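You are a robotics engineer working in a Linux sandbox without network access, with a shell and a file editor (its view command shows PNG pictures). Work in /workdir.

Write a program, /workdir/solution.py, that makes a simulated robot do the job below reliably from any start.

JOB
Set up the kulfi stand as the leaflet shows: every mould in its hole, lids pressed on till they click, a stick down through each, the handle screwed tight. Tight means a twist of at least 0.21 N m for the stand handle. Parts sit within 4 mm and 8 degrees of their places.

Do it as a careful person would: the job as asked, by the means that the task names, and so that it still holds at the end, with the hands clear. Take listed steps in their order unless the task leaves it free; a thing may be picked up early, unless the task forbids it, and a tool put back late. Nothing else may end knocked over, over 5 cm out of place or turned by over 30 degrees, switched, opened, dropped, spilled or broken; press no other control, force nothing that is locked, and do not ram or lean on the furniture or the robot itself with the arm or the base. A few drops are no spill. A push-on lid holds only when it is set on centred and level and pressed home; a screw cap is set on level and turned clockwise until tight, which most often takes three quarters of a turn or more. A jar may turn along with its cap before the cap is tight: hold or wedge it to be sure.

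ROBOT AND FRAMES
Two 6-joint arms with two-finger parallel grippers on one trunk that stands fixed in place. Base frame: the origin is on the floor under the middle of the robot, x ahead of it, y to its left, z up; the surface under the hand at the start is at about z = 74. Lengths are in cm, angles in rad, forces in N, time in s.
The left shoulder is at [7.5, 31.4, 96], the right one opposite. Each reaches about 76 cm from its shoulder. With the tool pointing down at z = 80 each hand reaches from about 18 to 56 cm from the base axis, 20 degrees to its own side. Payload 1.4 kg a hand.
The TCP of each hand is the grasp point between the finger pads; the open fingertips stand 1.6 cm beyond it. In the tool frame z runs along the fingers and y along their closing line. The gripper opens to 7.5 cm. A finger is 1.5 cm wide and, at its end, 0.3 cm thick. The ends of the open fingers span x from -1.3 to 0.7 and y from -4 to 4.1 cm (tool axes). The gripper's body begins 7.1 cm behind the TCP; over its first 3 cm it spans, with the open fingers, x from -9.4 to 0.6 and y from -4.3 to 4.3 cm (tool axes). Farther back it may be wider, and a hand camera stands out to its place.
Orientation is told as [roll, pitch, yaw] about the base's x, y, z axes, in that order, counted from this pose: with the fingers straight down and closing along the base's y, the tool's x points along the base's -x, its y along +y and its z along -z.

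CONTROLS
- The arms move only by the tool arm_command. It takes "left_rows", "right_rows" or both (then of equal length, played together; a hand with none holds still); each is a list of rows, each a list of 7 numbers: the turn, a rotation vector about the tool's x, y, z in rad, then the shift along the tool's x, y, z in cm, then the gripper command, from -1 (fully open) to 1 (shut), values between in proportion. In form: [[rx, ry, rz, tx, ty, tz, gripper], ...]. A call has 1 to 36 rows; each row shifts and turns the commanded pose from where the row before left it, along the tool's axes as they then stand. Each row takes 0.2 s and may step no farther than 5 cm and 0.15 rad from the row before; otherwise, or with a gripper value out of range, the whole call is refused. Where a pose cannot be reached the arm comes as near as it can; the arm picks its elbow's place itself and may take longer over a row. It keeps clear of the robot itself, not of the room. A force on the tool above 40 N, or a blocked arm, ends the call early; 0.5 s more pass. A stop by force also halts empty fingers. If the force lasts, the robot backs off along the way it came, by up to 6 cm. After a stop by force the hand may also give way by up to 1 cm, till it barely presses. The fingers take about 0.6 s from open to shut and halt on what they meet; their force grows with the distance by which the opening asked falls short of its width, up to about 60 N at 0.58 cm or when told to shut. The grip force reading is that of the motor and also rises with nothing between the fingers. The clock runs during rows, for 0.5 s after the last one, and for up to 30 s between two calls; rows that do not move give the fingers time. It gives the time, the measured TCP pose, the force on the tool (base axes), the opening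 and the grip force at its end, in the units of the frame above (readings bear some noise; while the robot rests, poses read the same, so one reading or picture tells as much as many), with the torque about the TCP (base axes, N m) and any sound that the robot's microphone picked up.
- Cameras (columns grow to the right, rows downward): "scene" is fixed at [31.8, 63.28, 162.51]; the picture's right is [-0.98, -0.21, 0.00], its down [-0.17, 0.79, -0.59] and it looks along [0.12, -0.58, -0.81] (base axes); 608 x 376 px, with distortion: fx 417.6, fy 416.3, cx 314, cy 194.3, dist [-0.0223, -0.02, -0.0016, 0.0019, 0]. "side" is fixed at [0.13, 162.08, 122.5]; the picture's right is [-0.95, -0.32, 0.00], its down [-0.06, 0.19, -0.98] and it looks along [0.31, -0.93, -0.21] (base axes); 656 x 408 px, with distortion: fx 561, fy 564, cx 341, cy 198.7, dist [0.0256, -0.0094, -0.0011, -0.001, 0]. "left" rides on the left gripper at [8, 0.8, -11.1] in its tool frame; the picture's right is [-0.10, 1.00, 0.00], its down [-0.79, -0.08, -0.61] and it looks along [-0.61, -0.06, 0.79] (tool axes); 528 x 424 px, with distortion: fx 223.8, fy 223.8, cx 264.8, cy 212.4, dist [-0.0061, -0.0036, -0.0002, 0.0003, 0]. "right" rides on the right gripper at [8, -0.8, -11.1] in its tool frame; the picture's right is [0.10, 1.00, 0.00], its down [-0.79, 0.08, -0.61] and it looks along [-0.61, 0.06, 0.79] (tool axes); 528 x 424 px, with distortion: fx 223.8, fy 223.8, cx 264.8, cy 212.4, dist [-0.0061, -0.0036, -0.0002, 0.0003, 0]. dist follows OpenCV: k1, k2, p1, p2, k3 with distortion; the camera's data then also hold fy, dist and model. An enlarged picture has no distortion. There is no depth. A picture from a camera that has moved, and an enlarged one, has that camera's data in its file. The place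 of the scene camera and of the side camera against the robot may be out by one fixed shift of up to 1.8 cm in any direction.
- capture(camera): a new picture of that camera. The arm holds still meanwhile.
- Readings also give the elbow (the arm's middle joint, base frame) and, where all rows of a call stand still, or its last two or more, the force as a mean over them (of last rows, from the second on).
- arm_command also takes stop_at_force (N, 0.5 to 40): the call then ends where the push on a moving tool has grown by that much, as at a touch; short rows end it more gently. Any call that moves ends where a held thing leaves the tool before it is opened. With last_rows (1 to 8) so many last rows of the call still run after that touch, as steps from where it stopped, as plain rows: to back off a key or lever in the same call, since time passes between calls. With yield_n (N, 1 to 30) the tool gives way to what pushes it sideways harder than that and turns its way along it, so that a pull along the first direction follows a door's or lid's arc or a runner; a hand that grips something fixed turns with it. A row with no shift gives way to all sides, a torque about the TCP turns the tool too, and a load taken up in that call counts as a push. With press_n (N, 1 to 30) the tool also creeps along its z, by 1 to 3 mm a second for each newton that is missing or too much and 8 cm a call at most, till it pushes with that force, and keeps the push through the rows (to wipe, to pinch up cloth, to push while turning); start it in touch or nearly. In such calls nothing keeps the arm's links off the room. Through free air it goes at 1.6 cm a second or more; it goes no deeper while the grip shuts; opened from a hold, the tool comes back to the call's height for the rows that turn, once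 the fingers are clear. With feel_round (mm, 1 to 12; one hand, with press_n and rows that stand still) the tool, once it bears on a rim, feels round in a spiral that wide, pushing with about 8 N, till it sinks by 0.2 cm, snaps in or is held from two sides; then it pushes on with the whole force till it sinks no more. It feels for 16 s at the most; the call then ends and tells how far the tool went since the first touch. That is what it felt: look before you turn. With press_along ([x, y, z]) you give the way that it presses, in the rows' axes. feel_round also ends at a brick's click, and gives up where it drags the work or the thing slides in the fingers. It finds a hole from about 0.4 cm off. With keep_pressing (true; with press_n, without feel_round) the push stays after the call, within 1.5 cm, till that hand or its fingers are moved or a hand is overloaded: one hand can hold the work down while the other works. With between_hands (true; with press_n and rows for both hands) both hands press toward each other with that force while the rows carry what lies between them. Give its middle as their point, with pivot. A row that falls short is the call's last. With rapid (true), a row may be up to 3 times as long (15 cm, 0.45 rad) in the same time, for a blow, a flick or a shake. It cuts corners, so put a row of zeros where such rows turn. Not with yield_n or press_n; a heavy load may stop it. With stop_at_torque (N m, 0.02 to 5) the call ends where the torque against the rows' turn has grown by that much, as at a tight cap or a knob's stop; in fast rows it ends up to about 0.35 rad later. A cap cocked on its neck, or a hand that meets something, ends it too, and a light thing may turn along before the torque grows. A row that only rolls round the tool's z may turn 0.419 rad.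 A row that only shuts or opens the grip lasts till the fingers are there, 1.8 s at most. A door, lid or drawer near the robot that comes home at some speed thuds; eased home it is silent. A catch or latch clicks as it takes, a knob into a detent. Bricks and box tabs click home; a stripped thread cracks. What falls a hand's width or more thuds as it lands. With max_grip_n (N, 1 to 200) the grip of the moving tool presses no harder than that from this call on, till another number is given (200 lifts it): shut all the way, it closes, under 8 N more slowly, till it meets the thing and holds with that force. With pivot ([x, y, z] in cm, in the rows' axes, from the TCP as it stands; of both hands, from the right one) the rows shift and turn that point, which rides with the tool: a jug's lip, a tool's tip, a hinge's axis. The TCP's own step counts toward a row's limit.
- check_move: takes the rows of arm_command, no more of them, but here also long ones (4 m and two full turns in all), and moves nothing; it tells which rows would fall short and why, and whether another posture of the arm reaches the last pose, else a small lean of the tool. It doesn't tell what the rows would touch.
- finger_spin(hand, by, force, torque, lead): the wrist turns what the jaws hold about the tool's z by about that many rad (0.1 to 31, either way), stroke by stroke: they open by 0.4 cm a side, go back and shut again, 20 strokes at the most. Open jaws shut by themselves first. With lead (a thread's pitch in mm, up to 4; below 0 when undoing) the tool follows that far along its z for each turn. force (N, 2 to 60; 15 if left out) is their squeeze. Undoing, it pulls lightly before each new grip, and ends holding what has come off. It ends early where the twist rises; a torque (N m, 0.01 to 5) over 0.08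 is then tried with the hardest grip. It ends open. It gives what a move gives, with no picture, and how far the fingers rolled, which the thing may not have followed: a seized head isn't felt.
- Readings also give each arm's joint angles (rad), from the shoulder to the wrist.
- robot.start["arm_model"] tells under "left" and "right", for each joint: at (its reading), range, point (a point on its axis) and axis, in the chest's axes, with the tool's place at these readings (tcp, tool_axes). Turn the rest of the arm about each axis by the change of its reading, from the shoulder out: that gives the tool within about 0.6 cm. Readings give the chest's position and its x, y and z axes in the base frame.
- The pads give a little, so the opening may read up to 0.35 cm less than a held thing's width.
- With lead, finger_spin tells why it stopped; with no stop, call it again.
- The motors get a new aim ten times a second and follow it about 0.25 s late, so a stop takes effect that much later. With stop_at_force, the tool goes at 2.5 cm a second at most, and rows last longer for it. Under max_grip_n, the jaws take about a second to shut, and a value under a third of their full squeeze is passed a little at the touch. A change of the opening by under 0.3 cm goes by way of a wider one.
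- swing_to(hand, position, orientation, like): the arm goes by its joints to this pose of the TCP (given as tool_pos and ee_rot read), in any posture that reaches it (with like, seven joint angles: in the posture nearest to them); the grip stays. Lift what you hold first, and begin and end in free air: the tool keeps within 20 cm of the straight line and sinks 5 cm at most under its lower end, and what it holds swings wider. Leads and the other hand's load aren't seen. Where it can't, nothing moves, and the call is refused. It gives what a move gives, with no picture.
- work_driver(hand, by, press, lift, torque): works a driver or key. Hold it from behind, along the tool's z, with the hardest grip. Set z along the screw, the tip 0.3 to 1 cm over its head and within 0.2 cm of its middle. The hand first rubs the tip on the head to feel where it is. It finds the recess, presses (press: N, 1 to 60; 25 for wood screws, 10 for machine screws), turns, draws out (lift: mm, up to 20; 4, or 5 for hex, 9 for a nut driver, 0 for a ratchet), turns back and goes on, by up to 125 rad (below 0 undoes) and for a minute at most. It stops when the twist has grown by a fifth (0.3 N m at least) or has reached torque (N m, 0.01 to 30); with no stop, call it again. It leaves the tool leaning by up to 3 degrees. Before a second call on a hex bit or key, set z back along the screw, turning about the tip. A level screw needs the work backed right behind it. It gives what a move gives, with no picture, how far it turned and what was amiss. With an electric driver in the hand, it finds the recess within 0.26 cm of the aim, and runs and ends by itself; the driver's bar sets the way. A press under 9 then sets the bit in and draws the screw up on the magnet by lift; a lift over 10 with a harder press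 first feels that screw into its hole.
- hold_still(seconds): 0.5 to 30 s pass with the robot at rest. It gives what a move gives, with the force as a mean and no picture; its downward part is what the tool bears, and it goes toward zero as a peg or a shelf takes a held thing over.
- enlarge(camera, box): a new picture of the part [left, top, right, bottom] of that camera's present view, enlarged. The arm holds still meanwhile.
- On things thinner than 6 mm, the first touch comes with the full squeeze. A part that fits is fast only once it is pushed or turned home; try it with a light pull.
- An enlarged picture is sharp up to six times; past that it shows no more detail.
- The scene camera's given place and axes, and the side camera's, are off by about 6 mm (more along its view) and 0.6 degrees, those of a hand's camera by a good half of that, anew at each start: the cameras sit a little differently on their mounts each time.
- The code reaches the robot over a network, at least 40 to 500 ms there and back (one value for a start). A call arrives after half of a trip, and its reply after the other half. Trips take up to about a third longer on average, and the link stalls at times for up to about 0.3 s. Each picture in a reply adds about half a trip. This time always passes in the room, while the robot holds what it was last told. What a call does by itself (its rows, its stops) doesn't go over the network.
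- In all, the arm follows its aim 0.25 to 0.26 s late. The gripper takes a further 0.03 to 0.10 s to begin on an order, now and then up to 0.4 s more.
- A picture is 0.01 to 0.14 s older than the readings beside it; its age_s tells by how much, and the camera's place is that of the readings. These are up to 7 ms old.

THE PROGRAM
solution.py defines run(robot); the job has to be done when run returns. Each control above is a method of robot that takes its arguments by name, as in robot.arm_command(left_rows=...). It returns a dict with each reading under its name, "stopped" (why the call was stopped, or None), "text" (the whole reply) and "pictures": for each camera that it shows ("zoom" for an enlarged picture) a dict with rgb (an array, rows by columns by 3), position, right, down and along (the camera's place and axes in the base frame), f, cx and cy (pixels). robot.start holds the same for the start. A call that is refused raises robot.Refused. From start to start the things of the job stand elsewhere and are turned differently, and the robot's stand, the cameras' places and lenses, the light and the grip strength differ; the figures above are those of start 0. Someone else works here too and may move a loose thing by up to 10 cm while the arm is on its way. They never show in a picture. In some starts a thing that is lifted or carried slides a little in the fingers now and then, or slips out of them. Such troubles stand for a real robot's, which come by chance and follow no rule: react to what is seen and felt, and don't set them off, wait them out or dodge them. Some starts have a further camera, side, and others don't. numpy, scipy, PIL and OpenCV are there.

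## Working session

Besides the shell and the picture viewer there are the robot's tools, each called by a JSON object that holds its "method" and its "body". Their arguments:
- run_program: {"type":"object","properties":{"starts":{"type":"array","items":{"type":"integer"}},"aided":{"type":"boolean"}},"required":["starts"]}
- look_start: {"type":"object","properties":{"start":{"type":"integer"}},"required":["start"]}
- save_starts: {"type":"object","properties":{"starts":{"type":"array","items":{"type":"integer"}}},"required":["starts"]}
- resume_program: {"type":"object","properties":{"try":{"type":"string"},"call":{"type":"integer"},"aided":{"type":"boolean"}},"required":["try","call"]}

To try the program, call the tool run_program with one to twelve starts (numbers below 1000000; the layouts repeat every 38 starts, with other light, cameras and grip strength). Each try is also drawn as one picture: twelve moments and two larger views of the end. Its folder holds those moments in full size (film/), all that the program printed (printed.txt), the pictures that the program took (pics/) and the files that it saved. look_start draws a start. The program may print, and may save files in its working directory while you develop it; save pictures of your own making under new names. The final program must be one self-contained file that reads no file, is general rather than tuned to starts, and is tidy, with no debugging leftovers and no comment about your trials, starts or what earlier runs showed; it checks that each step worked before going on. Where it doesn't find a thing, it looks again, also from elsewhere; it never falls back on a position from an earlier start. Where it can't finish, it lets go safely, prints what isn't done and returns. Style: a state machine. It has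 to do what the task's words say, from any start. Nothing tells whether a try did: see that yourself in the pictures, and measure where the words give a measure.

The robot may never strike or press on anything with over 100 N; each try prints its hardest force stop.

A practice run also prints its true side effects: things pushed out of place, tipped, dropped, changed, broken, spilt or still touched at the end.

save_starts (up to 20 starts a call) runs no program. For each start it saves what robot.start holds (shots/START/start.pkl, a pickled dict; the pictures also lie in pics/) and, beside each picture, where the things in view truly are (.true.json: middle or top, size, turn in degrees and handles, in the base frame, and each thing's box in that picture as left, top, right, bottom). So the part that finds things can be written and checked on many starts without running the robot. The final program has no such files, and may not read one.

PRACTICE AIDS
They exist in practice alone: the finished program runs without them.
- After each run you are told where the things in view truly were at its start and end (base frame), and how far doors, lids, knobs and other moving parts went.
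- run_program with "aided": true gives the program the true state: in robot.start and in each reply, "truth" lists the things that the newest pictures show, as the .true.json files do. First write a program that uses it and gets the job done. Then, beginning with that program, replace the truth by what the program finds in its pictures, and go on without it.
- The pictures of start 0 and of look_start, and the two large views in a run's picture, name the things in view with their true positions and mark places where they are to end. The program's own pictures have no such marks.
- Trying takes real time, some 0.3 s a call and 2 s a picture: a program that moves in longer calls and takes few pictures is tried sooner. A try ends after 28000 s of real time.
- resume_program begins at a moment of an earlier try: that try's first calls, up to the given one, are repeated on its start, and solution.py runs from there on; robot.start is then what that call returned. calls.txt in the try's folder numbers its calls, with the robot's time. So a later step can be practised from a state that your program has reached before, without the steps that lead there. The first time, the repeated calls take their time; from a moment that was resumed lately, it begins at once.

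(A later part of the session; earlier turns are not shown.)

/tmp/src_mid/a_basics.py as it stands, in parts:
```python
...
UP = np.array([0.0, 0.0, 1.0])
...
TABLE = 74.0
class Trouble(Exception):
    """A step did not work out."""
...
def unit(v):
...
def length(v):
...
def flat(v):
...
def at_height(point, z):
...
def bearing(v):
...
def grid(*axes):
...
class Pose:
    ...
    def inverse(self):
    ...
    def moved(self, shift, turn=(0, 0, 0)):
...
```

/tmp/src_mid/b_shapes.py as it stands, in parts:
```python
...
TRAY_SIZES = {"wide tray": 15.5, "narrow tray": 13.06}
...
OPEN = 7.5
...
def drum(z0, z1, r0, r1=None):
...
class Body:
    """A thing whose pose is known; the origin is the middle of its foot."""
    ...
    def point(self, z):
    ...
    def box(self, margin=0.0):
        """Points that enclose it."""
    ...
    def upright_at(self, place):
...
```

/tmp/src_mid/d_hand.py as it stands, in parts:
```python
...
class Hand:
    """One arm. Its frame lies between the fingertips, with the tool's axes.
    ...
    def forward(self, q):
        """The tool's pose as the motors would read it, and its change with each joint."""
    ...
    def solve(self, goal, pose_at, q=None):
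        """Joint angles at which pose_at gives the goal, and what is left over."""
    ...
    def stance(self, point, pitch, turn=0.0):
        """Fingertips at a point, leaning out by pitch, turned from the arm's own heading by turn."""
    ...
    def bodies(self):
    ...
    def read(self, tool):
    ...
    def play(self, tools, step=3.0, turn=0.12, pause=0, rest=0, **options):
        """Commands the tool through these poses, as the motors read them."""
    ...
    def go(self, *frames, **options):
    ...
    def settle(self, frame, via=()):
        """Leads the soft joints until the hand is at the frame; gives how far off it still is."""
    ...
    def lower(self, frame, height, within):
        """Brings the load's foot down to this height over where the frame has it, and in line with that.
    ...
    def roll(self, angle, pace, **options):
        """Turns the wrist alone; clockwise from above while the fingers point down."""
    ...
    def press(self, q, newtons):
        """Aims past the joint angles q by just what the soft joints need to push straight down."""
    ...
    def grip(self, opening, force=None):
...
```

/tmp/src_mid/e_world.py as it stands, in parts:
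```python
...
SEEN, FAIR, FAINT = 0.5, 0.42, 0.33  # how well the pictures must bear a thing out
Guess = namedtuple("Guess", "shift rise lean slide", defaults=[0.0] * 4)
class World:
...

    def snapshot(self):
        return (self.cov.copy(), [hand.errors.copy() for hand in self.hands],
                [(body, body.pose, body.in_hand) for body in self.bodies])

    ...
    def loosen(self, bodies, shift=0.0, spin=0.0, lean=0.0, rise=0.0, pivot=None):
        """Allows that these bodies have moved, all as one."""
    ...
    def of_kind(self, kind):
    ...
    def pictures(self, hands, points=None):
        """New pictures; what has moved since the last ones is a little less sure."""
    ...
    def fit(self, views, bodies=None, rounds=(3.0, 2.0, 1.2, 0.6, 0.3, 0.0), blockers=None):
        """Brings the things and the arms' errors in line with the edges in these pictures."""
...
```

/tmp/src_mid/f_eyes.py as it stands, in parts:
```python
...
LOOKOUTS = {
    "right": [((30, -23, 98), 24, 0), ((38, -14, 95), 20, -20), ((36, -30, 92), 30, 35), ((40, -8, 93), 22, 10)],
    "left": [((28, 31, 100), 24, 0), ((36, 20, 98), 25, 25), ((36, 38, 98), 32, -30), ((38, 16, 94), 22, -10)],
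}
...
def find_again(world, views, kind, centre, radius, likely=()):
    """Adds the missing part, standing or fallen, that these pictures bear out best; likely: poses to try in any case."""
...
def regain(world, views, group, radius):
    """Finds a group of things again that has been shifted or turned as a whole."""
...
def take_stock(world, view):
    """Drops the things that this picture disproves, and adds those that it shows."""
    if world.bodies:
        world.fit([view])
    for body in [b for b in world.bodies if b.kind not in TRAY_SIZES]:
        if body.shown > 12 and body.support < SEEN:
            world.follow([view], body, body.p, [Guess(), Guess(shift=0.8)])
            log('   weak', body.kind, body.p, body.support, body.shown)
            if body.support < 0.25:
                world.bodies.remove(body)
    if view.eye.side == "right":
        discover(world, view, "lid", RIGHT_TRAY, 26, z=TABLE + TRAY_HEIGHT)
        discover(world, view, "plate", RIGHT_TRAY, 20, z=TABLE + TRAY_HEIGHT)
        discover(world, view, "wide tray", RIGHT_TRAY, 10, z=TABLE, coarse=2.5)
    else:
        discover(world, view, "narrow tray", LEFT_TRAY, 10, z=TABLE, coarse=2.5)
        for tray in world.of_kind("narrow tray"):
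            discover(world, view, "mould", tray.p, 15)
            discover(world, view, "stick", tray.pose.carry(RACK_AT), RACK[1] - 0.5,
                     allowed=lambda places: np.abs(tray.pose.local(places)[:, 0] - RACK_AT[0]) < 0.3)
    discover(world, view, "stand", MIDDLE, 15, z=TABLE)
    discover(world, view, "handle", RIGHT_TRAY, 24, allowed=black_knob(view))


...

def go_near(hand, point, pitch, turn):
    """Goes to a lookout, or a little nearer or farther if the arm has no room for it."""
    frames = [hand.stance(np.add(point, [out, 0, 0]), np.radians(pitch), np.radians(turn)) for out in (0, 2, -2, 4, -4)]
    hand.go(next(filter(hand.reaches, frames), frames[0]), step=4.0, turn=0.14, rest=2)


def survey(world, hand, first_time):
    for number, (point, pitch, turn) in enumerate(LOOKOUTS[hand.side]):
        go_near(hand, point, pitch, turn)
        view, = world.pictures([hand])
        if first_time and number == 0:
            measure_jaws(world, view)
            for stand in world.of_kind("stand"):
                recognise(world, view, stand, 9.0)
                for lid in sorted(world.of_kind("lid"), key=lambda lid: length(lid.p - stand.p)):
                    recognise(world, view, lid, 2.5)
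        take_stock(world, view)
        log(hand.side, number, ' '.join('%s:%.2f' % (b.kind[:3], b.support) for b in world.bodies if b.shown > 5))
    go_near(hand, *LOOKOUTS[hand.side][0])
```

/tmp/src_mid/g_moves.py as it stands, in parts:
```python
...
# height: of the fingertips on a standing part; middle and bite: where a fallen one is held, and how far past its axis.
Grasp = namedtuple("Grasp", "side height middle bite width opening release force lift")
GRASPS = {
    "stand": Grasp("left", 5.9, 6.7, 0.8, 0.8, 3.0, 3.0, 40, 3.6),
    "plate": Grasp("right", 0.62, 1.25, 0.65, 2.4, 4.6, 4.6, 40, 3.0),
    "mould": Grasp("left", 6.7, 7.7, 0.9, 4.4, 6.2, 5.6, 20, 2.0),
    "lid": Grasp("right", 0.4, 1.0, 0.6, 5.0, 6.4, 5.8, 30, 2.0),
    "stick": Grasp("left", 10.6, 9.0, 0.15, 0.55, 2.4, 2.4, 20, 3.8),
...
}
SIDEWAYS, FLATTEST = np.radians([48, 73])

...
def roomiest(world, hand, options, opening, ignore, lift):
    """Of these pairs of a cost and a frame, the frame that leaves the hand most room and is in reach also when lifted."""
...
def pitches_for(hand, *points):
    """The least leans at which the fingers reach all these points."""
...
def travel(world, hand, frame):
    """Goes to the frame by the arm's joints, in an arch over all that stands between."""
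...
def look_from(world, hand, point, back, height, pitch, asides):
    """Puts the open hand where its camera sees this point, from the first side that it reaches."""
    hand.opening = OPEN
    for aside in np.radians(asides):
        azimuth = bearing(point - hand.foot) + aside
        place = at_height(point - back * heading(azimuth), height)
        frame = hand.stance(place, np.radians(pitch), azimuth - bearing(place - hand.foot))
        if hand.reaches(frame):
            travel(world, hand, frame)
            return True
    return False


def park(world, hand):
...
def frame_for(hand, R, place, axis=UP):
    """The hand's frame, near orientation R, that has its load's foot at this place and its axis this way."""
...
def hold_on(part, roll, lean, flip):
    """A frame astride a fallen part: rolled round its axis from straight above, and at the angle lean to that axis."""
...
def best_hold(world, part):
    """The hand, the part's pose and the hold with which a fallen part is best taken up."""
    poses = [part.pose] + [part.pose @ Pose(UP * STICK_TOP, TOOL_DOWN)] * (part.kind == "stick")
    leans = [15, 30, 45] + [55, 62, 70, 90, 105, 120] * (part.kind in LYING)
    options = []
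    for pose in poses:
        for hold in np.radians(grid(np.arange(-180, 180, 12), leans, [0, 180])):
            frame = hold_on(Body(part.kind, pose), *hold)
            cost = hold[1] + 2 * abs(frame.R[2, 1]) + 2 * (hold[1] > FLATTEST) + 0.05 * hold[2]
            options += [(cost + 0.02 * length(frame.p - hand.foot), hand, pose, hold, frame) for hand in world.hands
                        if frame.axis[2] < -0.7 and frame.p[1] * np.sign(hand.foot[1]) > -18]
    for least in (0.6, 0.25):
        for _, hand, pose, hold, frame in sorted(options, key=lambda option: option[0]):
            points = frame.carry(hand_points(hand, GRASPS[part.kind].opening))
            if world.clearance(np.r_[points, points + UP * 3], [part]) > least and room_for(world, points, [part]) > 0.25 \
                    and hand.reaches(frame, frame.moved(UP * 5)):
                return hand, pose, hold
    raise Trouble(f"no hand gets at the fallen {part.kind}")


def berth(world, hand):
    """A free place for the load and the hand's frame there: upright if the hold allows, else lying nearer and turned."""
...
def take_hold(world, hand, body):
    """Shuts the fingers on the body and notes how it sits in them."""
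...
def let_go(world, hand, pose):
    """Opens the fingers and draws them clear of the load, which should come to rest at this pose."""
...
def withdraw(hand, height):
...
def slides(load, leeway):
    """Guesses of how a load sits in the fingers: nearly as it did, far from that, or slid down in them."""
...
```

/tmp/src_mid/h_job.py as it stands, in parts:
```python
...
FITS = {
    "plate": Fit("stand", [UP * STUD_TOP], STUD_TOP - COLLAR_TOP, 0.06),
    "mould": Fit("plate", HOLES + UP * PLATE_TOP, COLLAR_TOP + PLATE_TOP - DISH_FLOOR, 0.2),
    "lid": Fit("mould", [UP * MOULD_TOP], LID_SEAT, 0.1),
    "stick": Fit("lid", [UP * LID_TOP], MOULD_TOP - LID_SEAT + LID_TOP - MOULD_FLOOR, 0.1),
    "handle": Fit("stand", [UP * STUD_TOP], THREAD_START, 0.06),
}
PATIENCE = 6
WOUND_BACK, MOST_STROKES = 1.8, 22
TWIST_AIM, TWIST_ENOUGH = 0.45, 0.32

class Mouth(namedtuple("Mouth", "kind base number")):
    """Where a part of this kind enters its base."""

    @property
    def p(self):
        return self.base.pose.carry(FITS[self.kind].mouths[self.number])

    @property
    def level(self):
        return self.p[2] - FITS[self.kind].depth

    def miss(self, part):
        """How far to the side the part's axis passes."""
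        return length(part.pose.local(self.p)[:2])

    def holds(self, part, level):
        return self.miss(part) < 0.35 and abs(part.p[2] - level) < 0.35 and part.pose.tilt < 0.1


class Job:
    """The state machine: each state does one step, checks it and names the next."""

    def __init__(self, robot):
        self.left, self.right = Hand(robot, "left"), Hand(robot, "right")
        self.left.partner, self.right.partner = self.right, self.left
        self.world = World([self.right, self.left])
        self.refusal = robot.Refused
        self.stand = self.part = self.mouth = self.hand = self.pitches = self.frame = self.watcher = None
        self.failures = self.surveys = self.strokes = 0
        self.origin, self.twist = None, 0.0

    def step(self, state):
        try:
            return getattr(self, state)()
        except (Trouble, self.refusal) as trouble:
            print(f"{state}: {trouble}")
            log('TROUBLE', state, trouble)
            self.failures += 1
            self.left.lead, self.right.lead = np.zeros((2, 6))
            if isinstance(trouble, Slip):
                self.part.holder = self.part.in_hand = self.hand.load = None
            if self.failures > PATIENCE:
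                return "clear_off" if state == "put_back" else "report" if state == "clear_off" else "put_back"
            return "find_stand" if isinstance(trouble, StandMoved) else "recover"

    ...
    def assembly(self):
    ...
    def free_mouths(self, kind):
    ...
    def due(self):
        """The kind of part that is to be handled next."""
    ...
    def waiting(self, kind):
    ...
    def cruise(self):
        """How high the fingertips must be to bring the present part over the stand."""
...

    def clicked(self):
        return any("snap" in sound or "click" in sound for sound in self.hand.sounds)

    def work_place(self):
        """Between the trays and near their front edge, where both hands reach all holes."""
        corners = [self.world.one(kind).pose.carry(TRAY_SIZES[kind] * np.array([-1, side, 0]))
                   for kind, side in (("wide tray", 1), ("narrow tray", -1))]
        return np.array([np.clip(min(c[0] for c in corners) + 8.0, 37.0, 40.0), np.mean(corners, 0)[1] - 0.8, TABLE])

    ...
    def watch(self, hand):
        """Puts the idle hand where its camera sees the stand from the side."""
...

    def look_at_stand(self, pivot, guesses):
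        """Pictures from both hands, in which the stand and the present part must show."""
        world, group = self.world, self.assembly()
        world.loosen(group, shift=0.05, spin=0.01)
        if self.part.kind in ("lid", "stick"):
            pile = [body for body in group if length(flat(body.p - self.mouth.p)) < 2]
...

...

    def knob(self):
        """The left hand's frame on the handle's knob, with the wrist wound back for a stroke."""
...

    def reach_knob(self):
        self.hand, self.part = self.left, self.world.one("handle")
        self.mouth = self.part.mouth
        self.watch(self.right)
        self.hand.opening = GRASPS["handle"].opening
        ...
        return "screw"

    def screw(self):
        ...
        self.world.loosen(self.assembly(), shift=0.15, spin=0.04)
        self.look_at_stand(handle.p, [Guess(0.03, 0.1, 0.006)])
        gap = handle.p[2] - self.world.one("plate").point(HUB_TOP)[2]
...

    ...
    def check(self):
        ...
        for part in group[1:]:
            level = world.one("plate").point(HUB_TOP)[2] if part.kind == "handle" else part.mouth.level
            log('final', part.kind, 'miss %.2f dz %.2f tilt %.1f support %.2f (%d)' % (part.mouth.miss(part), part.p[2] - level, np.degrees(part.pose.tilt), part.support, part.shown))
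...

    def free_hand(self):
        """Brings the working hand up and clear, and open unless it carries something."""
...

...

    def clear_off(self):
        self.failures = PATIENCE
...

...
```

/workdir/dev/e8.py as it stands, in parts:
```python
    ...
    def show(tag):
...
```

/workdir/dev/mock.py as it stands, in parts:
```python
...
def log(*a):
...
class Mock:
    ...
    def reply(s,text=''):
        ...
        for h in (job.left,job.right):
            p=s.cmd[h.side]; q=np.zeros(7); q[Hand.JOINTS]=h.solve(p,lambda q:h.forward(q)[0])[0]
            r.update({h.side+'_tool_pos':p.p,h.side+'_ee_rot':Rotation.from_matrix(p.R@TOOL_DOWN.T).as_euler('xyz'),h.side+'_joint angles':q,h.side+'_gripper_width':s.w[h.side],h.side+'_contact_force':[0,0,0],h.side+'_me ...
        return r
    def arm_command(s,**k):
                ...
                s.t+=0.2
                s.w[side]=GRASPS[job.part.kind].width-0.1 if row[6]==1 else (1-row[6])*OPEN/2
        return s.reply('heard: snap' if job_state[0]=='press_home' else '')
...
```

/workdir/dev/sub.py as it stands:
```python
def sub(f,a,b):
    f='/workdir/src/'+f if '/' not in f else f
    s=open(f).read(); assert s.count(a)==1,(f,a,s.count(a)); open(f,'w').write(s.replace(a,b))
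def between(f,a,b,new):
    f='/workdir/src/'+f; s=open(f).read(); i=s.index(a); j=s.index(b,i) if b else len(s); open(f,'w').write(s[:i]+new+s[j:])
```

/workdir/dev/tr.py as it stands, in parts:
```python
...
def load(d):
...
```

```bash
cd /workdir && cat > /tmp/edit1.py <<'EOF'
import sys; sys.path.insert(0,'dev')
from sub import *
sub('g_moves.py','Grasp = namedtuple("Grasp", "side height middle','Grasp = namedtuple("Grasp", "height middle')
s=open('src/g_moves.py').read().replace('Grasp("left", ','Grasp(').replace('Grasp("right", ','Grasp('); open('src/g_moves.py','w').write(s)
sub('g_moves.py','SIDEWAYS, FLATTEST = np.radians([48, 73])','FLATTEST = np.radians(73)  # held at a wider angle to the fingers, a part cannot be brought upright')
sub('g_moves.py','''    """The hand, the part's pose and the hold with which a fallen part is best taken up."""''','''    """The hand, the part's pose and the hold with which a fallen part is best taken up; None if no hand gets at it."""''')
sub('g_moves.py','''    raise Trouble(f"no hand gets at the fallen {part.kind}")\n''','''    return None\n''')

f='h_job.py'
sub(f,'PATIENCE = 6\n','PATIENCE = 6\nSEARCH_PLACES = grid([35.0, 52.0], [-30.0, -12.0, 6.0, 24.0, 42.0], [TABLE])\n')
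sub(f,'abs(part.p[2] - level) < 0.35 and part.pose.tilt < 0.1','abs(part.p[2] - level) < 0.35 and part.pose.tilt < 0.13')
between(f,'        self.stand = self.part = self.mouth','    def step(','''        self.stand = self.watcher = None
        self.part = self.mouth = self.hand = None
        self.pitches = self.hold = self.origin = self.taken = self.frame = None
        self.failures = self.surveys = self.strokes = 0
        self.twist = 0.0

''')
between(f,'    def clicked(self):','    def work_place(','''    def depth(self):
        """How deep the load is put in; a stick that is held too low down slides the last stretch by itself."""
        full, hold = FITS[self.part.kind].depth, self.part.in_hand.inverse().p[2]
        return hold - 4.0 if self.part.kind == "stick" and hold < full + 0.5 else full

    def clicked(self):
        return any("snap" in sound or "click" in sound for hand in self.world.hands for sound in hand.sounds)

    def onward(self):
        """The state that takes the present load further."""
        if not self.stand:
            return "set_down_stand"
        return "aim" if self.hold is None or self.part.kind == "stick" and self.part.lean < FLATTEST else "set_down"

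''')
between(f,'    def look_at_stand(','    def knob(self)','''    def look_at_stand(self, mouth, pivot, guesses):
        """Pictures of a mouth from both hands, in which the stand and the present part must show."""
        world, group = self.world, self.assembly()
        world.loosen(group, shift=0.05, spin=0.01)
        if mouth.kind in ("lid", "stick"):
            pile = [body for body in group if length(flat(body.p - mouth.p)) < 2]
            world.loosen(pile, shift=0.03, lean=0.005)
        points = np.r_[mouth.p + drum(-4.0, 1.0, 5.5), self.part.box(0.7)]
        self.look([self.hand, self.hand.partner], points, pivot, guesses, group)

    # -- the steps of the job

    def survey(self):
        self.surveys += 1
        for hand in (self.right, self.left):
            survey(self.world, hand, self.surveys == 1)
        for kind in (*TRAY_SIZES, "stand"):
            if not self.world.of_kind(kind):
                raise Trouble(f"the {kind} does not show")
        return "choose"

    def choose(self):
        """Picks the next part, its hand and its mouth; a part that has strayed comes first."""
        kind, hands = self.due(), self.world.hands
        if kind is None:
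            return "reach_knob"
        if not self.waiting(kind):
            self.part, self.mouth = Body(kind, Pose(self.stand.p)), None
            return "search"
        starts = [self.stand.p] if kind == "stick" else [hand.foot for hand in hands]
        for part in sorted(self.waiting(kind), key=lambda body: (
                body is not self.part and not body.fallen, min(length(flat(body.p - start)) for start in starts))):
            self.part, self.hold = part, None
            if part.fallen and self.plan_fallen():
                return "pick_fallen"
            if not part.fallen and any(map(self.plan, sorted(hands, key=lambda hand: length(part.p - hand.foot)))):
                return "pick"
        raise Trouble(f"no hand gets at a {kind}")

    def assign(self, hand):
        mouths = self.free_mouths(self.part.kind) if self.stand else []
        self.hand, self.mouth = hand, max(mouths, key=lambda mouth: length(flat(mouth.p - hand.foot)), default=None)

    def plan(self, hand):
        self.assign(hand)
        points = [self.part.point(self.part.shape.top + GRASPS[self.part.kind].lift + 2.0)]
        if self.mouth:
            points += [at_height(point, self.cruise()) for point in (self.mouth.p, (self.mouth.p + self.part.p) / 2)]
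        self.pitches = pitches_for(hand, *points)
        log('choose', self.part.kind, self.part.p, hand.side, np.degrees(self.pitches))
        return bool(self.pitches)

    def plan_fallen(self):
        best = best_hold(self.world, self.part)
        if best:
            hand, self.part.pose, self.hold = best
            self.assign(hand)
            log('choose fallen', self.part.kind, self.part.p, self.part.pose.axis, hand.side, np.degrees(self.hold))
        return bool(best)

    def take_up(self, frame_now, hover, lift, guesses):
        """Looks at the part from above its hold, which frame_now gives, then takes it there and lifts it."""
        world, hand, part = self.world, self.hand, self.part
        hand.opening, self.left.sounds, self.right.sounds = GRASPS[part.kind].opening, [], []
        travel(world, hand, frame_now().moved(UP * hover))
        self.look([hand], part.box(1.5), part.point(part.fallen * part.shape.top / 2), guesses, least=FAIR)
        self.origin, self.taken = part.pose, frame_now()
        if hand.settle(self.taken, via=[self.taken.moved(UP * hover)]) > 0.5:
            raise Trouble(f"the fingers did not get down to the {part.kind}")
        take_hold(world, hand, part)
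        hand.go(self.taken.moved(UP * lift), step=1.0)
        return self.onward()

    def pick(self):
        hand, part, grasp = self.hand, self.part, GRASPS[self.part.kind]
        if self.stand:
            self.watch(hand.partner)
        options = [(0.4 * abs(turn) + 1.2 * pitch, hand.stance(part.point(grasp.height), pitch, turn))
                   for pitch, turn in grid(self.pitches, np.radians(np.arange(-50, 51, 10)))]
        R = roomiest(self.world, hand, options, grasp.opening, [part], grasp.lift + 2.5).R
        return self.take_up(lambda: Pose(part.point(grasp.height), R), part.shape.top - grasp.height + 2.0, grasp.lift,
                            [Guess(shift=0.15), Guess(shift=0.7, lean=0.08)])

    def set_down_stand(self):
        world, hand, stand, place = self.world, self.hand, self.part, self.work_place()
        R = hand.frame().R
        hand.go(frame_for(hand, R, place + UP * GRASPS["stand"].lift), step=2.0, rest=1)
        self.look([hand], stand.box(1.0), hand.frame().p, slides(stand, 0.05))
        hand.lead = np.zeros(6)
        hand.go(frame_for(hand, R, place - UP * 0.1), step=0.4, rest=1)
        let_go(world, hand, stand.upright_at(at_height(stand.p, TABLE)))
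        self.look([hand], stand.box(1.0), stand.p, [Guess(shift=0.1), Guess(shift=0.8)], least=FAIR)
        log('stand', stand.p, place)
        self.stand, self.failures = stand, 0
        return "choose"

    def aim(self):
        """Brings the load just over its mouth, upright, by what both cameras show."""
        world, hand, part, mouth = self.world, self.hand, self.part, self.mouth
        self.watch(hand.partner)
        seat, hold = mouth.p - UP * self.depth(), part.in_hand.inverse().p[2]
        options = [(0.4 * abs(turn), frame_for(hand, hand.stance(seat, 0.0, turn).R, seat))
                   for turn in np.radians(np.arange(-180, 180, 10))]
        R = roomiest(world, hand, options, GRASPS[part.kind].release, [part, mouth.base], self.cruise() - seat[2] - hold).R
        travel(world, hand, frame_for(hand, R, mouth.p + UP * (part.shape.top - hold + 1.0)))
        for look in range(5):
            self.look_at_stand(mouth, hand.frame().p, slides(part, 0.03 if look else 0.15))
            log('   aim', part.kind, part.p - mouth.p, 'tilt %.1f' % np.degrees(part.pose.tilt), 'in hand', part.in_hand.inverse().p)
            self.frame = frame_for(hand, R, mouth.p)
            if look and mouth.miss(part) < 0.45 and part.pose.tilt < 0.03:
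                hand.lower(self.frame, 0.25, FITS[part.kind].within)
                return "insert"
            hand.lower(self.frame, 1.1, 0.3)
        raise Trouble(f"the {part.kind} does not come to rest over its place")

    def insert(self):
        hand, part, depth = self.hand, self.part, self.depth()
        stages = [(1.2, 0.35, 0.3)] + [(depth + 0.4, depth - 0.45, max(0.4, depth / 9))] * int(depth > 1.2)
        for aim, least, step in stages:
            hand.go(self.frame.moved(-UP * aim), step=step, rest=1)
            log('   in', part.kind, round(aim, 2), part.p - self.mouth.p, hand.force)
            if self.mouth.p[2] - part.p[2] < least:
                raise Trouble(f"the {part.kind} has caught on something")
        return "press_home" if part.kind == "lid" else "release"

    def press_home(self):
        hand, q = self.hand, self.hand.q.copy()
        for newtons in (8, 14, 20):
            hand.press(q, newtons)
            log('   press', newtons, self.part.p - self.mouth.p, hand.force)
            if self.clicked():
                hand.press(q, 1.0)
                return "release"
        raise Trouble("the lid does not click")

    def release(self):
        self.part.mouth = self.mouth
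        let_go(self.world, self.hand, self.part.upright_at(self.mouth.seat))
        return "inspect"

    def inspect(self):
        """Sees whether the part that was let go sits in its place."""
        part, mouth = self.part, self.mouth
        self.look_at_stand(mouth, mouth.p, [Guess(0.1, 0.1, 0.03), Guess(0.5, 0.5, 0.1)])
        log('seated', part.kind, part.p - mouth.seat, 'miss %.2f tilt %.1f support %.2f' % (mouth.miss(part), np.degrees(part.pose.tilt), part.support))
        if not mouth.holds(part):
            raise Trouble(f"the {part.kind} does not sit in its place")
        self.mouth, self.failures = None, 0
        return "choose"

''')
between(f,'    @property\n    def level(self):','    def miss(','''    @property
    def seat(self):
        return self.p - UP * FITS[self.kind].depth

''')
between(f,'    def holds(self','\n\nclass Job','''    def holds(self, part, level=None):
        return self.miss(part) < 0.35 and abs(part.p[2] - (level or self.seat[2])) < 0.35 and part.pose.tilt < 0.13
''')
sub(f,'''            if self.failures > PATIENCE:''','''            if state == "inspect" and not isinstance(trouble, StandMoved):
                self.part.mouth = None
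            if self.failures > PATIENCE:''')
sub(f,'''        self.mouth = self.part.mouth\n''','')
sub(f,'self.look_at_stand(handle.p, [Guess(0.03','self.look_at_stand(handle.mouth, handle.p, [Guess(0.03')
sub(f,'if part.kind == "handle" else part.mouth.level','if part.kind == "handle" else part.mouth.seat[2]')
between(f,'    def free_hand(self):','    def clear_off(','''    # -- when a step has not worked

    def free_hand(self):
        """Brings the working hand up and clear, and open unless it carries something or has shut on nothing."""
        hand = self.hand
        hand.play([hand.reading], step=0.8)
        if hand.load:
            withdraw(hand, max(self.mouth.p[2] + 2.0 - self.part.p[2], 0.0) if self.mouth else 0.0)
        else:
            hand.grip(max(hand.opening, GRASPS[self.part.kind].release) if hand.width > 0.2 else 0.0)
            withdraw(hand, np.clip(TABLE + 21 - hand.frame().p[2], 0.0, 4.0))

    def recover(self):
        """Goes on with a load that is still held; otherwise has the part looked for."""
        hand, part = self.hand, self.part
        if hand:
            self.free_hand()
        if hand and hand.load:
            return self.onward()
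        if not self.stand:
            self.world.drop(part)
            return "survey"
        if part.mouth or part is self.stand:
            return "inspect" if self.mouth else "choose"
        return "search"

    def find_stand(self):
        world, hand = self.world, self.hand.partner
        self.free_hand()
        self.watcher = None
        for aside in np.roll([0, 20, -20], self.failures - 1):
            if look_from(world, hand, self.stand.p, 20.0, 99.0, 25, [aside]):
                if regain(world, world.pictures([hand]), self.assembly(), 12.0):
                    break
        self.watch(hand)
        return "recover"

    def search(self):
        """Looks for a missing part where it was last, then all over the table; it may also have dropped into place."""
        world, lost = self.world, self.part
        world.drop(lost)
        mouths = self.free_mouths(lost.kind)
        likely = [lost.upright_at(mouth.seat + UP * rise) for mouth in mouths
                  for rise in np.arange(0.0, min(FITS[lost.kind].depth, 3.0) if mouth == self.mouth else 0.1, 0.7)]
        for place in [at_height(lost.p, TABLE), *sorted(SEARCH_PLACES, key=lambda place: length(place - lost.p))]:
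            self.hand = self.left if place[1] > self.stand.p[1] else self.right
            self.watch(self.hand.partner)
            if not look_from(world, self.hand, place, 14.0, 96.0, 18, np.roll([0, 25, -25, 50, -50], 1 - self.failures)):
                continue
            views = world.pictures(world.hands)
            world.loosen(self.assembly(), shift=0.2, spin=0.03)
            world.fit(views)
            found = find_again(world, views, lost.kind, place, 13.0, likely)
            if found:
                self.part, self.mouth = found, None
                if found.kind != "lid" or self.clicked():
                    found.mouth = next((mouth for mouth in mouths if mouth.holds(found)), None)
                log('found', found.kind, found.p, found.pose.axis, 'seated' * bool(found.mouth))
                return "choose"
        raise Trouble(f"a {lost.kind} is nowhere to be seen")

    def pick_fallen(self):
        park(self.world, self.hand.partner)
        self.watcher = None
        return self.take_up(lambda: hold_on(self.part, *self.hold), 5.0, 5.0, [Guess(0.15, 0.05, 0.03), Guess(0.7, 0.2, 0.1)])

    def set_down(self):
        """Sets a part that was taken up askew down in a better way."""
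        world, hand, part = self.world, self.hand, self.part
        if self.failures > PATIENCE:
            return "put_back"
        self.failures += 0.5
        pose, frame = berth(world, hand)
        log('berth', pose.p, pose.axis)
        travel(world, hand, frame.moved(UP * 4.0))
        self.look([hand], part.box(1.0), hand.frame().p, slides(part, 0.15))
        frame = frame_for(hand, frame.R, pose.p, pose.axis)
        hand.lower(frame, 0.3, 0.6)
        hand.go(frame.moved(-UP * 0.2), step=0.3, rest=1)
        let_go(world, hand, Pose(at_height(part.p, pose.p[2]), pose.R))
        return "choose"

    def put_back(self):
        """Sets a load that could not be placed down where it came from."""
        world, hand = self.world, self.hand
        if hand:
            self.free_hand()
        if hand and hand.load:
            frame = frame_for(hand, self.taken.R, self.origin.p, self.origin.axis)
            travel(world, hand, frame.moved(UP * GRASPS[hand.load.kind].lift))
            hand.go(frame, step=0.5, rest=1)
            let_go(world, hand, self.origin)
        return "clear_off"

''')
sub(f,'self.failures += 0.5','self.failures += 1')
sub(f,'PATIENCE = 6','PATIENCE = 8')
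sub('e_world.py','''    def snapshot(self):''','''    def drop(self, body):
        self.bodies = [other for other in self.bodies if other is not body]

    def snapshot(self):''')
sub('f_eyes.py','world.bodies.remove(body)','world.drop(body)')
sub('f_eyes.py','''def go_near(hand, point, pitch, turn):''','''def go_near(world, hand, point, pitch, turn):''')
sub('f_eyes.py','''    hand.go(next(filter(hand.reaches, frames), frames[0]), step=4.0, turn=0.14, rest=2)''','''    hand.opening = OPEN
    travel(world, hand, next(filter(hand.reaches, frames), frames[0]))''')
sub('f_eyes.py','        go_near(hand, point, pitch, turn)','        go_near(world, hand, point, pitch, turn)')
sub('f_eyes.py','    go_near(hand, *LOOKOUTS','    go_near(world, hand, *LOOKOUTS')
EOF
python /tmp/edit1.py && export OMP_NUM_THREADS=1 && sed -i "s/s.w\[side\]=GRASPS\[job.part.kind\].width-0.1/s.w[side]=GRASPS[job.part.kind].width-0.1/" dev/mock.py && cat dev/replay.py | head -40; for s in 0 5; do timeout 500 python dev/mock.py $s & done; wait
```

```text
import sys,glob,pickle,time,os
import numpy as np
from PIL import Image
def load_calls(d):
    f=open(d+'/calls.pkl','rb'); C=[]
    while True:
        try: C.append(pickle.load(f))
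        except EOFError: break
    pics=sorted([p for p in glob.glob(d+'/pics/*.png') if not os.path.basename(p).startswith('000_')],key=lambda p:int(os.path.basename(p).split('_')[0])); i=0
    for name,k,r in C[1:]:
        for c,p in r.get('pictures',{}).items():
            p['file']=pics[i] if i<len(pics) else None; i+=1
    return C
def with_rgb(r):
    for p in r.get('pictures',{}).values():
        if 'rgb' not in p: p['rgb']=np.array(Image.open(p['file']).convert('RGB'))
    return r
class Loose:
    """replays by pictures"""
    class Refused(Exception): pass
    def __init__(s,d): s.C=load_calls(d); s.start=s.C[0][2]; s.i=1
    def nxt(s):
        j=s.i
        while j<len(s.C) and s.C[j][0] not in('capture','enlarge'): j+=1
        return j
    def arm_command(s,**k):
        j=s.nxt()-1
        while s.C[j][0] in('capture','enlarge'): j-=1
        return s.C[j][2]
    def capture(s,**k):
        j=s.nxt(); s.i=j+1; return with_rgb(s.C[j][2])
    enlarge=capture
def source(*extra):
    return ''.join(open(f).read() for f in sorted(glob.glob('/workdir/src/[a-z]_*.py')))+''.join('\n'+open('/workdir/dev/'+e).read() for e in extra)
check: the left hand cannot reach [40.1  7.6 96.3]
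reach_knob: the left hand cannot reach [40.7  5.7 94.6]
reach_knob: the left hand cannot reach [40.7  5.7 94.6]
reach_knob: the left hand cannot reach [40.7  5.7 94.6]
reach_knob: the left hand cannot reach [40.7  5.7 94.6]
reach_knob: the left hand cannot reach [40.7  5.7 94.6]
reach_knob: the left hand cannot reach [40.7  5.7 94.6]
reach_knob: the left hand cannot reach [40.7  5.7 94.6]
reach_knob: the left hand cannot reach [40.7  5.7 94.6]
clear_off: the left hand cannot reach [40.9  8.5 96.9]
not done: the handle is not tight; still to be placed: 0 plate, 0 mould, 0 lid, 0 stick, 0 handle
5 calls 579 pics 165 time 725 due None
check: the left hand cannot reach [41.5  7.1 96.1]
reach_knob: the left hand cannot reach [42.5  5.1 94.5]
reach_knob: the left hand cannot reach [42.5  5.1 94.5]
reach_knob: the left hand cannot reach [42.5  5.1 94.5]
reach_knob: the left hand cannot reach [42.5  5.1 94.5]
reach_knob: the left hand cannot reach [42.5  5.1 94.5]
reach_knob: the left hand cannot reach [42.5  5.1 94.5]
reach_knob: the left hand cannot reach [42.5  5.1 94.5]
reach_knob: the left hand cannot reach [42.5  5.1 94.5]
clear_off: the left hand cannot reach [42.2  8.4 97.1]
not done: the handle is not tight; still to be placed: 0 plate, 0 mould, 0 lid, 0 stick, 0 handle
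0 calls 580 pics 165 time 738 due None
```

```bash
cd /workdir && export OMP_NUM_THREADS=1 && cat > /tmp/dbg.py <<'EOF'
_j=Hand.joints
def joints(self,frame):
    try: return _j(self,frame)
    except Trouble:
        import traceback; traceback.print_stack(limit=5)
        print('q',self.q,'frame now',self.frame().p)
        side = np.cross(unit(flat(frame.p - self.foot)), UP)
        for a in [0, 2, 5, 9, 14, 20, -5, -10]:
            f=frame.moved(0.0,side*np.radians(a))
            seed = np.array([(bearing(frame.p - self.foot)) * self.axes[0, 2], 0.6, 1.2, 1.0, np.pi / 2, 0.0])
            print(a,self.solve(f,self.frame,seed))
        print(self.limits); os._exit(0)
Hand.joints=joints
EOF
cp /tmp/dbg.py dev/dbg.py; python -u dev/mock.py 0 dbg.py
```

```text
q [0.74 0.53 1.2  1.33 1.59 4.73] frame now [39.77  6.28 94.64]
0 (array([ 0.64,  0.41,  1.32,  1.3 ,  1.5 , -2.28]), 0.0034667531601075704)
2 (array([ 0.64,  0.38,  1.38,  1.24,  1.51, -2.28]), 0.0034040473382307593)
5 (array([ 0.64,  0.32,  1.46,  1.16,  1.51, -2.27]), 0.0033259444201570736)
9 (array([ 0.64,  0.25,  1.57,  1.05,  1.51, -2.27]), 0.003251058868330683)
14 (array([ 0.65,  0.17,  1.7 ,  0.91,  1.52, -2.27]), 0.003202280527681484)
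20 (array([ 0.65,  0.08,  1.85,  0.75,  1.53, -2.27]), 0.0032035335183341566)
-5 (array([ 0.63,  0.52,  1.16,  1.44,  1.5 , -2.28]), 0.003660734469554994)
-10 (array([ 0.63,  0.63,  0.98,  1.6 ,  1.49, -2.28]), 0.003906479145846508)
[[-2.58  3.02]
 [-1.54  2.06]
 [ 0.03  3.05]
 [-1.54  1.54]
 [ 0.03  3.11]
 [-2.06  2.06]]  File "<string>", line 1416, in watch
  File "<string>", line 1191, in look_from
  File "<string>", line 1180, in travel
  File "<string>", line 657, in go
  File "<string>", line 1827, in joints
```

```bash
cd /workdir && export OMP_NUM_THREADS=1 && rm dev/dbg.py && python - <<'EOF'
import sys; sys.path.insert(0,'dev')
from sub import *
sub('/workdir/dev/mock.py',"h.solve(p,lambda q:h.forward(q)[0])[0]\n","h.solve(p,lambda q:h.forward(q)[0])[0]; q[6]=(q[6]+np.pi)%(2*np.pi)-np.pi\n")
EOF
time (for s in 0 5; do timeout 500 python dev/mock.py $s & done; wait; for s in 12 21; do timeout 500 python dev/mock.py $s v > /tmp/mock_$s.txt & done; wait); tail -n3 /tmp/mock_12.txt /tmp/mock_21.txt; grep -E "stance|choose " /tmp/mock_12.txt | cut -c1-150 | head -70
```

```text
not sure that a handle sits in its place
the stand is set up; the handle bore a twist of 0.50 N m
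5 calls 554 pics 167 time 703 due None
not sure that a handle sits in its place
the stand is set up; the handle bore a twist of 0.50 N m
0 calls 555 pics 167 time 716 due None
==> /tmp/mock_12.txt <==
 554   714 final stick miss 0.00 dz 0.00 tilt 0.0 support 0.90 (50)
the stand is set up; the handle bore a twist of 0.50 N m
12 calls 554 pics 167 time 714 due None

==> /tmp/mock_21.txt <==
 554   702 final stick miss 0.00 dz 0.00 tilt 0.0 support 0.90 (50)
the stand is set up; the handle bore a twist of 0.50 N m
21 calls 554 pics 167 time 702 due None
   0     0 choose stand [51.62  4.61 73.97] left [20. 26. 32. 38.]
   0     0    stance -0.58 [0.5  0.94 1.12 0.71 1.54 0.07] 6.17
  11    17 choose plate [ 51.97 -28.61  75.23] right [14. 20. 26. 32.]
  12    23    stance -0.71 [ 0.03  0.82  1.49  0.53  1.56 -0.05] 1.0
  17    33    stance -1.0 [ 0.84  0.81  1.33  0.7   1.56 -0.04] 6.27
  33    48 choose mould [36.03 32.55 75.2 ] left [14. 20. 26. 32.]
  34    54    stance -0.71 [-0.09  0.22  2.18  0.48  1.55  0.07] 1.77
  39    63    stance -1.0 [0.63 0.78 1.34 0.75 1.54 0.07] 1.89
  55    79 choose mould [35.98 24.28 75.2 ] left [14. 20. 26. 32.]
  55    79    stance -0.71 [0.18 0.23 2.17 0.48 1.55 0.07] 2.86
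  60    89    stance -0.63 [0.76 0.74 1.42 0.81 1.73 0.92] 0.98
  76   105 choose mould [36.  40.8 75.2] left [14. 20. 26. 32.]
  76   105    stance -0.71 [-0.34  0.28  2.11  0.49  1.56  0.08] 2.46
  81   115    stance -0.77 [ 0.52  0.66  1.55  0.69  1.42 -0.45] 0.98
  97   132 choose mould [44.61 32.53 75.2 ] left [14. 20. 26. 32.]
  97   132    stance -0.71 [-0.07  0.5   1.78  0.6   1.55  0.07] 1.86
 102   139    stance -1.0 [0.8  0.5  1.81 0.56 1.54 0.07] 1.2
 118   156 choose mould [44.56 24.22 75.19] left [14. 20. 26. 32.]
 118   156    stance -0.71 [0.15 0.51 1.77 0.6  1.55 0.07] 2.59
 123   165    stance -1.0 [0.53 0.45 1.89 0.53 1.54 0.07] 1.72
 139   180 choose mould [44.62 40.86 75.2 ] left [14. 20. 26. 32.]
 139   180    stance -0.71 [-0.27  0.55  1.7   0.63  1.55  0.07] 2.65
 144   187    stance -0.42 [ 0.67  0.41  1.94  0.73  1.29 -1.34] 0.98
 160   205 choose lid [ 34.37 -26.91  75.2 ] right [20. 26. 32. 38.]
 161   211    stance -0.28 [ 0.1   0.25  2.5  -0.01  1.56 -0.05] 0.69
 166   219    stance -0.49 [ 0.77  1.02  0.85  1.    1.28 -0.92] 0.84
 183   237 choose lid [ 34.54 -34.71  75.2 ] right [17. 23. 29. 35.]
 183   237    stance -0.36 [-0.17  0.29  2.43  0.08  1.56 -0.06] 0.72
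 190   247    stance -0.65 [0.93 1.   0.87 1.03 1.79 0.83] 1.24
 207   266 choose lid [ 34.2  -19.09  75.2 ] right [14. 20. 26. 32.]
 207   266    stance -0.46 [ 0.37  0.36  2.31  0.18  1.56 -0.05] 0.76
 213   274    stance -0.86 [ 0.71  0.86  1.14  0.86  1.47 -0.38] 1.16
 230   290 choose lid [ 34.02 -11.25  75.2 ] right [14. 20. 26. 32.]
 230   290    stance -0.46 [ 0.59  0.46  2.16  0.23  1.56 -0.04] 0.76
 236   298    stance -1.0 [ 0.96  0.74  1.35  0.75  1.56 -0.04] 1.47
 253   314 choose lid [ 42.06 -11.08  75.2 ] right [14. 20. 26. 32.]
 253   314    stance -0.47 [ 0.48  0.66  1.81  0.38  1.56 -0.05] 0.76
 259   322    stance -0.81 [0.74 0.62 1.55 0.69 1.64 0.3 ] 0.94
 276   338 choose lid [ 50.11 -10.9   75.21] right [14. 20. 26. 32.]
 276   338    stance -0.22 [0.41 0.91 1.34 0.61 1.65 0.29] 0.65
 282   345    stance -0.58 [ 0.87  0.59  1.59  0.79  1.34 -1.08] 1.01
 299   364 choose stick [53.85 22.61 75.2 ] left [17. 23. 29. 35.]
 300   370    stance -0.64 [0.15 0.77 1.17 0.88 1.55 0.07] 1.3
 305   380    stance -1.0 [0.64 0.69 1.34 0.8  1.55 0.07] 1.81
 321   395 choose stick [53.99 26.52 75.2 ] left [20. 26. 32. 38.]
 321   395    stance -0.58 [0.07 0.7  1.31 0.76 1.55 0.07] 1.69
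 326   405    stance -1.0 [0.75 0.57 1.53 0.68 1.53 0.07] 1.8
 342   421 choose stick [54.21 30.58 75.2 ] left [20. 26. 32. 38.]
 342   421    stance -0.58 [-0.01  0.71  1.29  0.77  1.55  0.07] 1.67
 347   431    stance -1.0 [0.52 0.51 1.63 0.63 1.53 0.07] 1.79
 363   446 choose stick [54.16 34.59 75.2 ] left [17. 23. 29. 35.]
 363   446    stance -0.64 [-0.09  0.78  1.17  0.88  1.55  0.07] 1.56
 368   456    stance -1.0 [0.79 0.4  1.8  0.63 1.53 0.06] 1.82
 384   472 choose stick [54.28 38.63 75.2 ] left [20. 26. 32. 38.]
 384   472    stance -0.58 [-0.17  0.75  1.21  0.8   1.55  0.07] 1.95
 389   482    stance -1.0 [0.52 0.29 1.97 0.51 1.53 0.06] 1.78
 405   498 choose stick [54.   42.7  75.21] left [20. 26. 32. 38.]
 405   498    stance -0.58 [-0.26  0.77  1.18  0.82  1.55  0.07] 7.43
 410   508    stance -1.0 [0.69 0.22 2.05 0.51 1.56 0.07] 1.77
 426   525 choose handle [ 57.56 -10.96  75.2 ] right [26. 32. 38. 44.]
 427   530    stance -0.46 [ 0.35  0.88  1.14  0.61  1.56 -0.05] 7.54
 433   541    stance -1.0 [ 0.84  0.51  1.5   0.62  1.56 -0.04] 2.64
real	0m35.712s
user	1m9.488s
sys	0m0.623s
```

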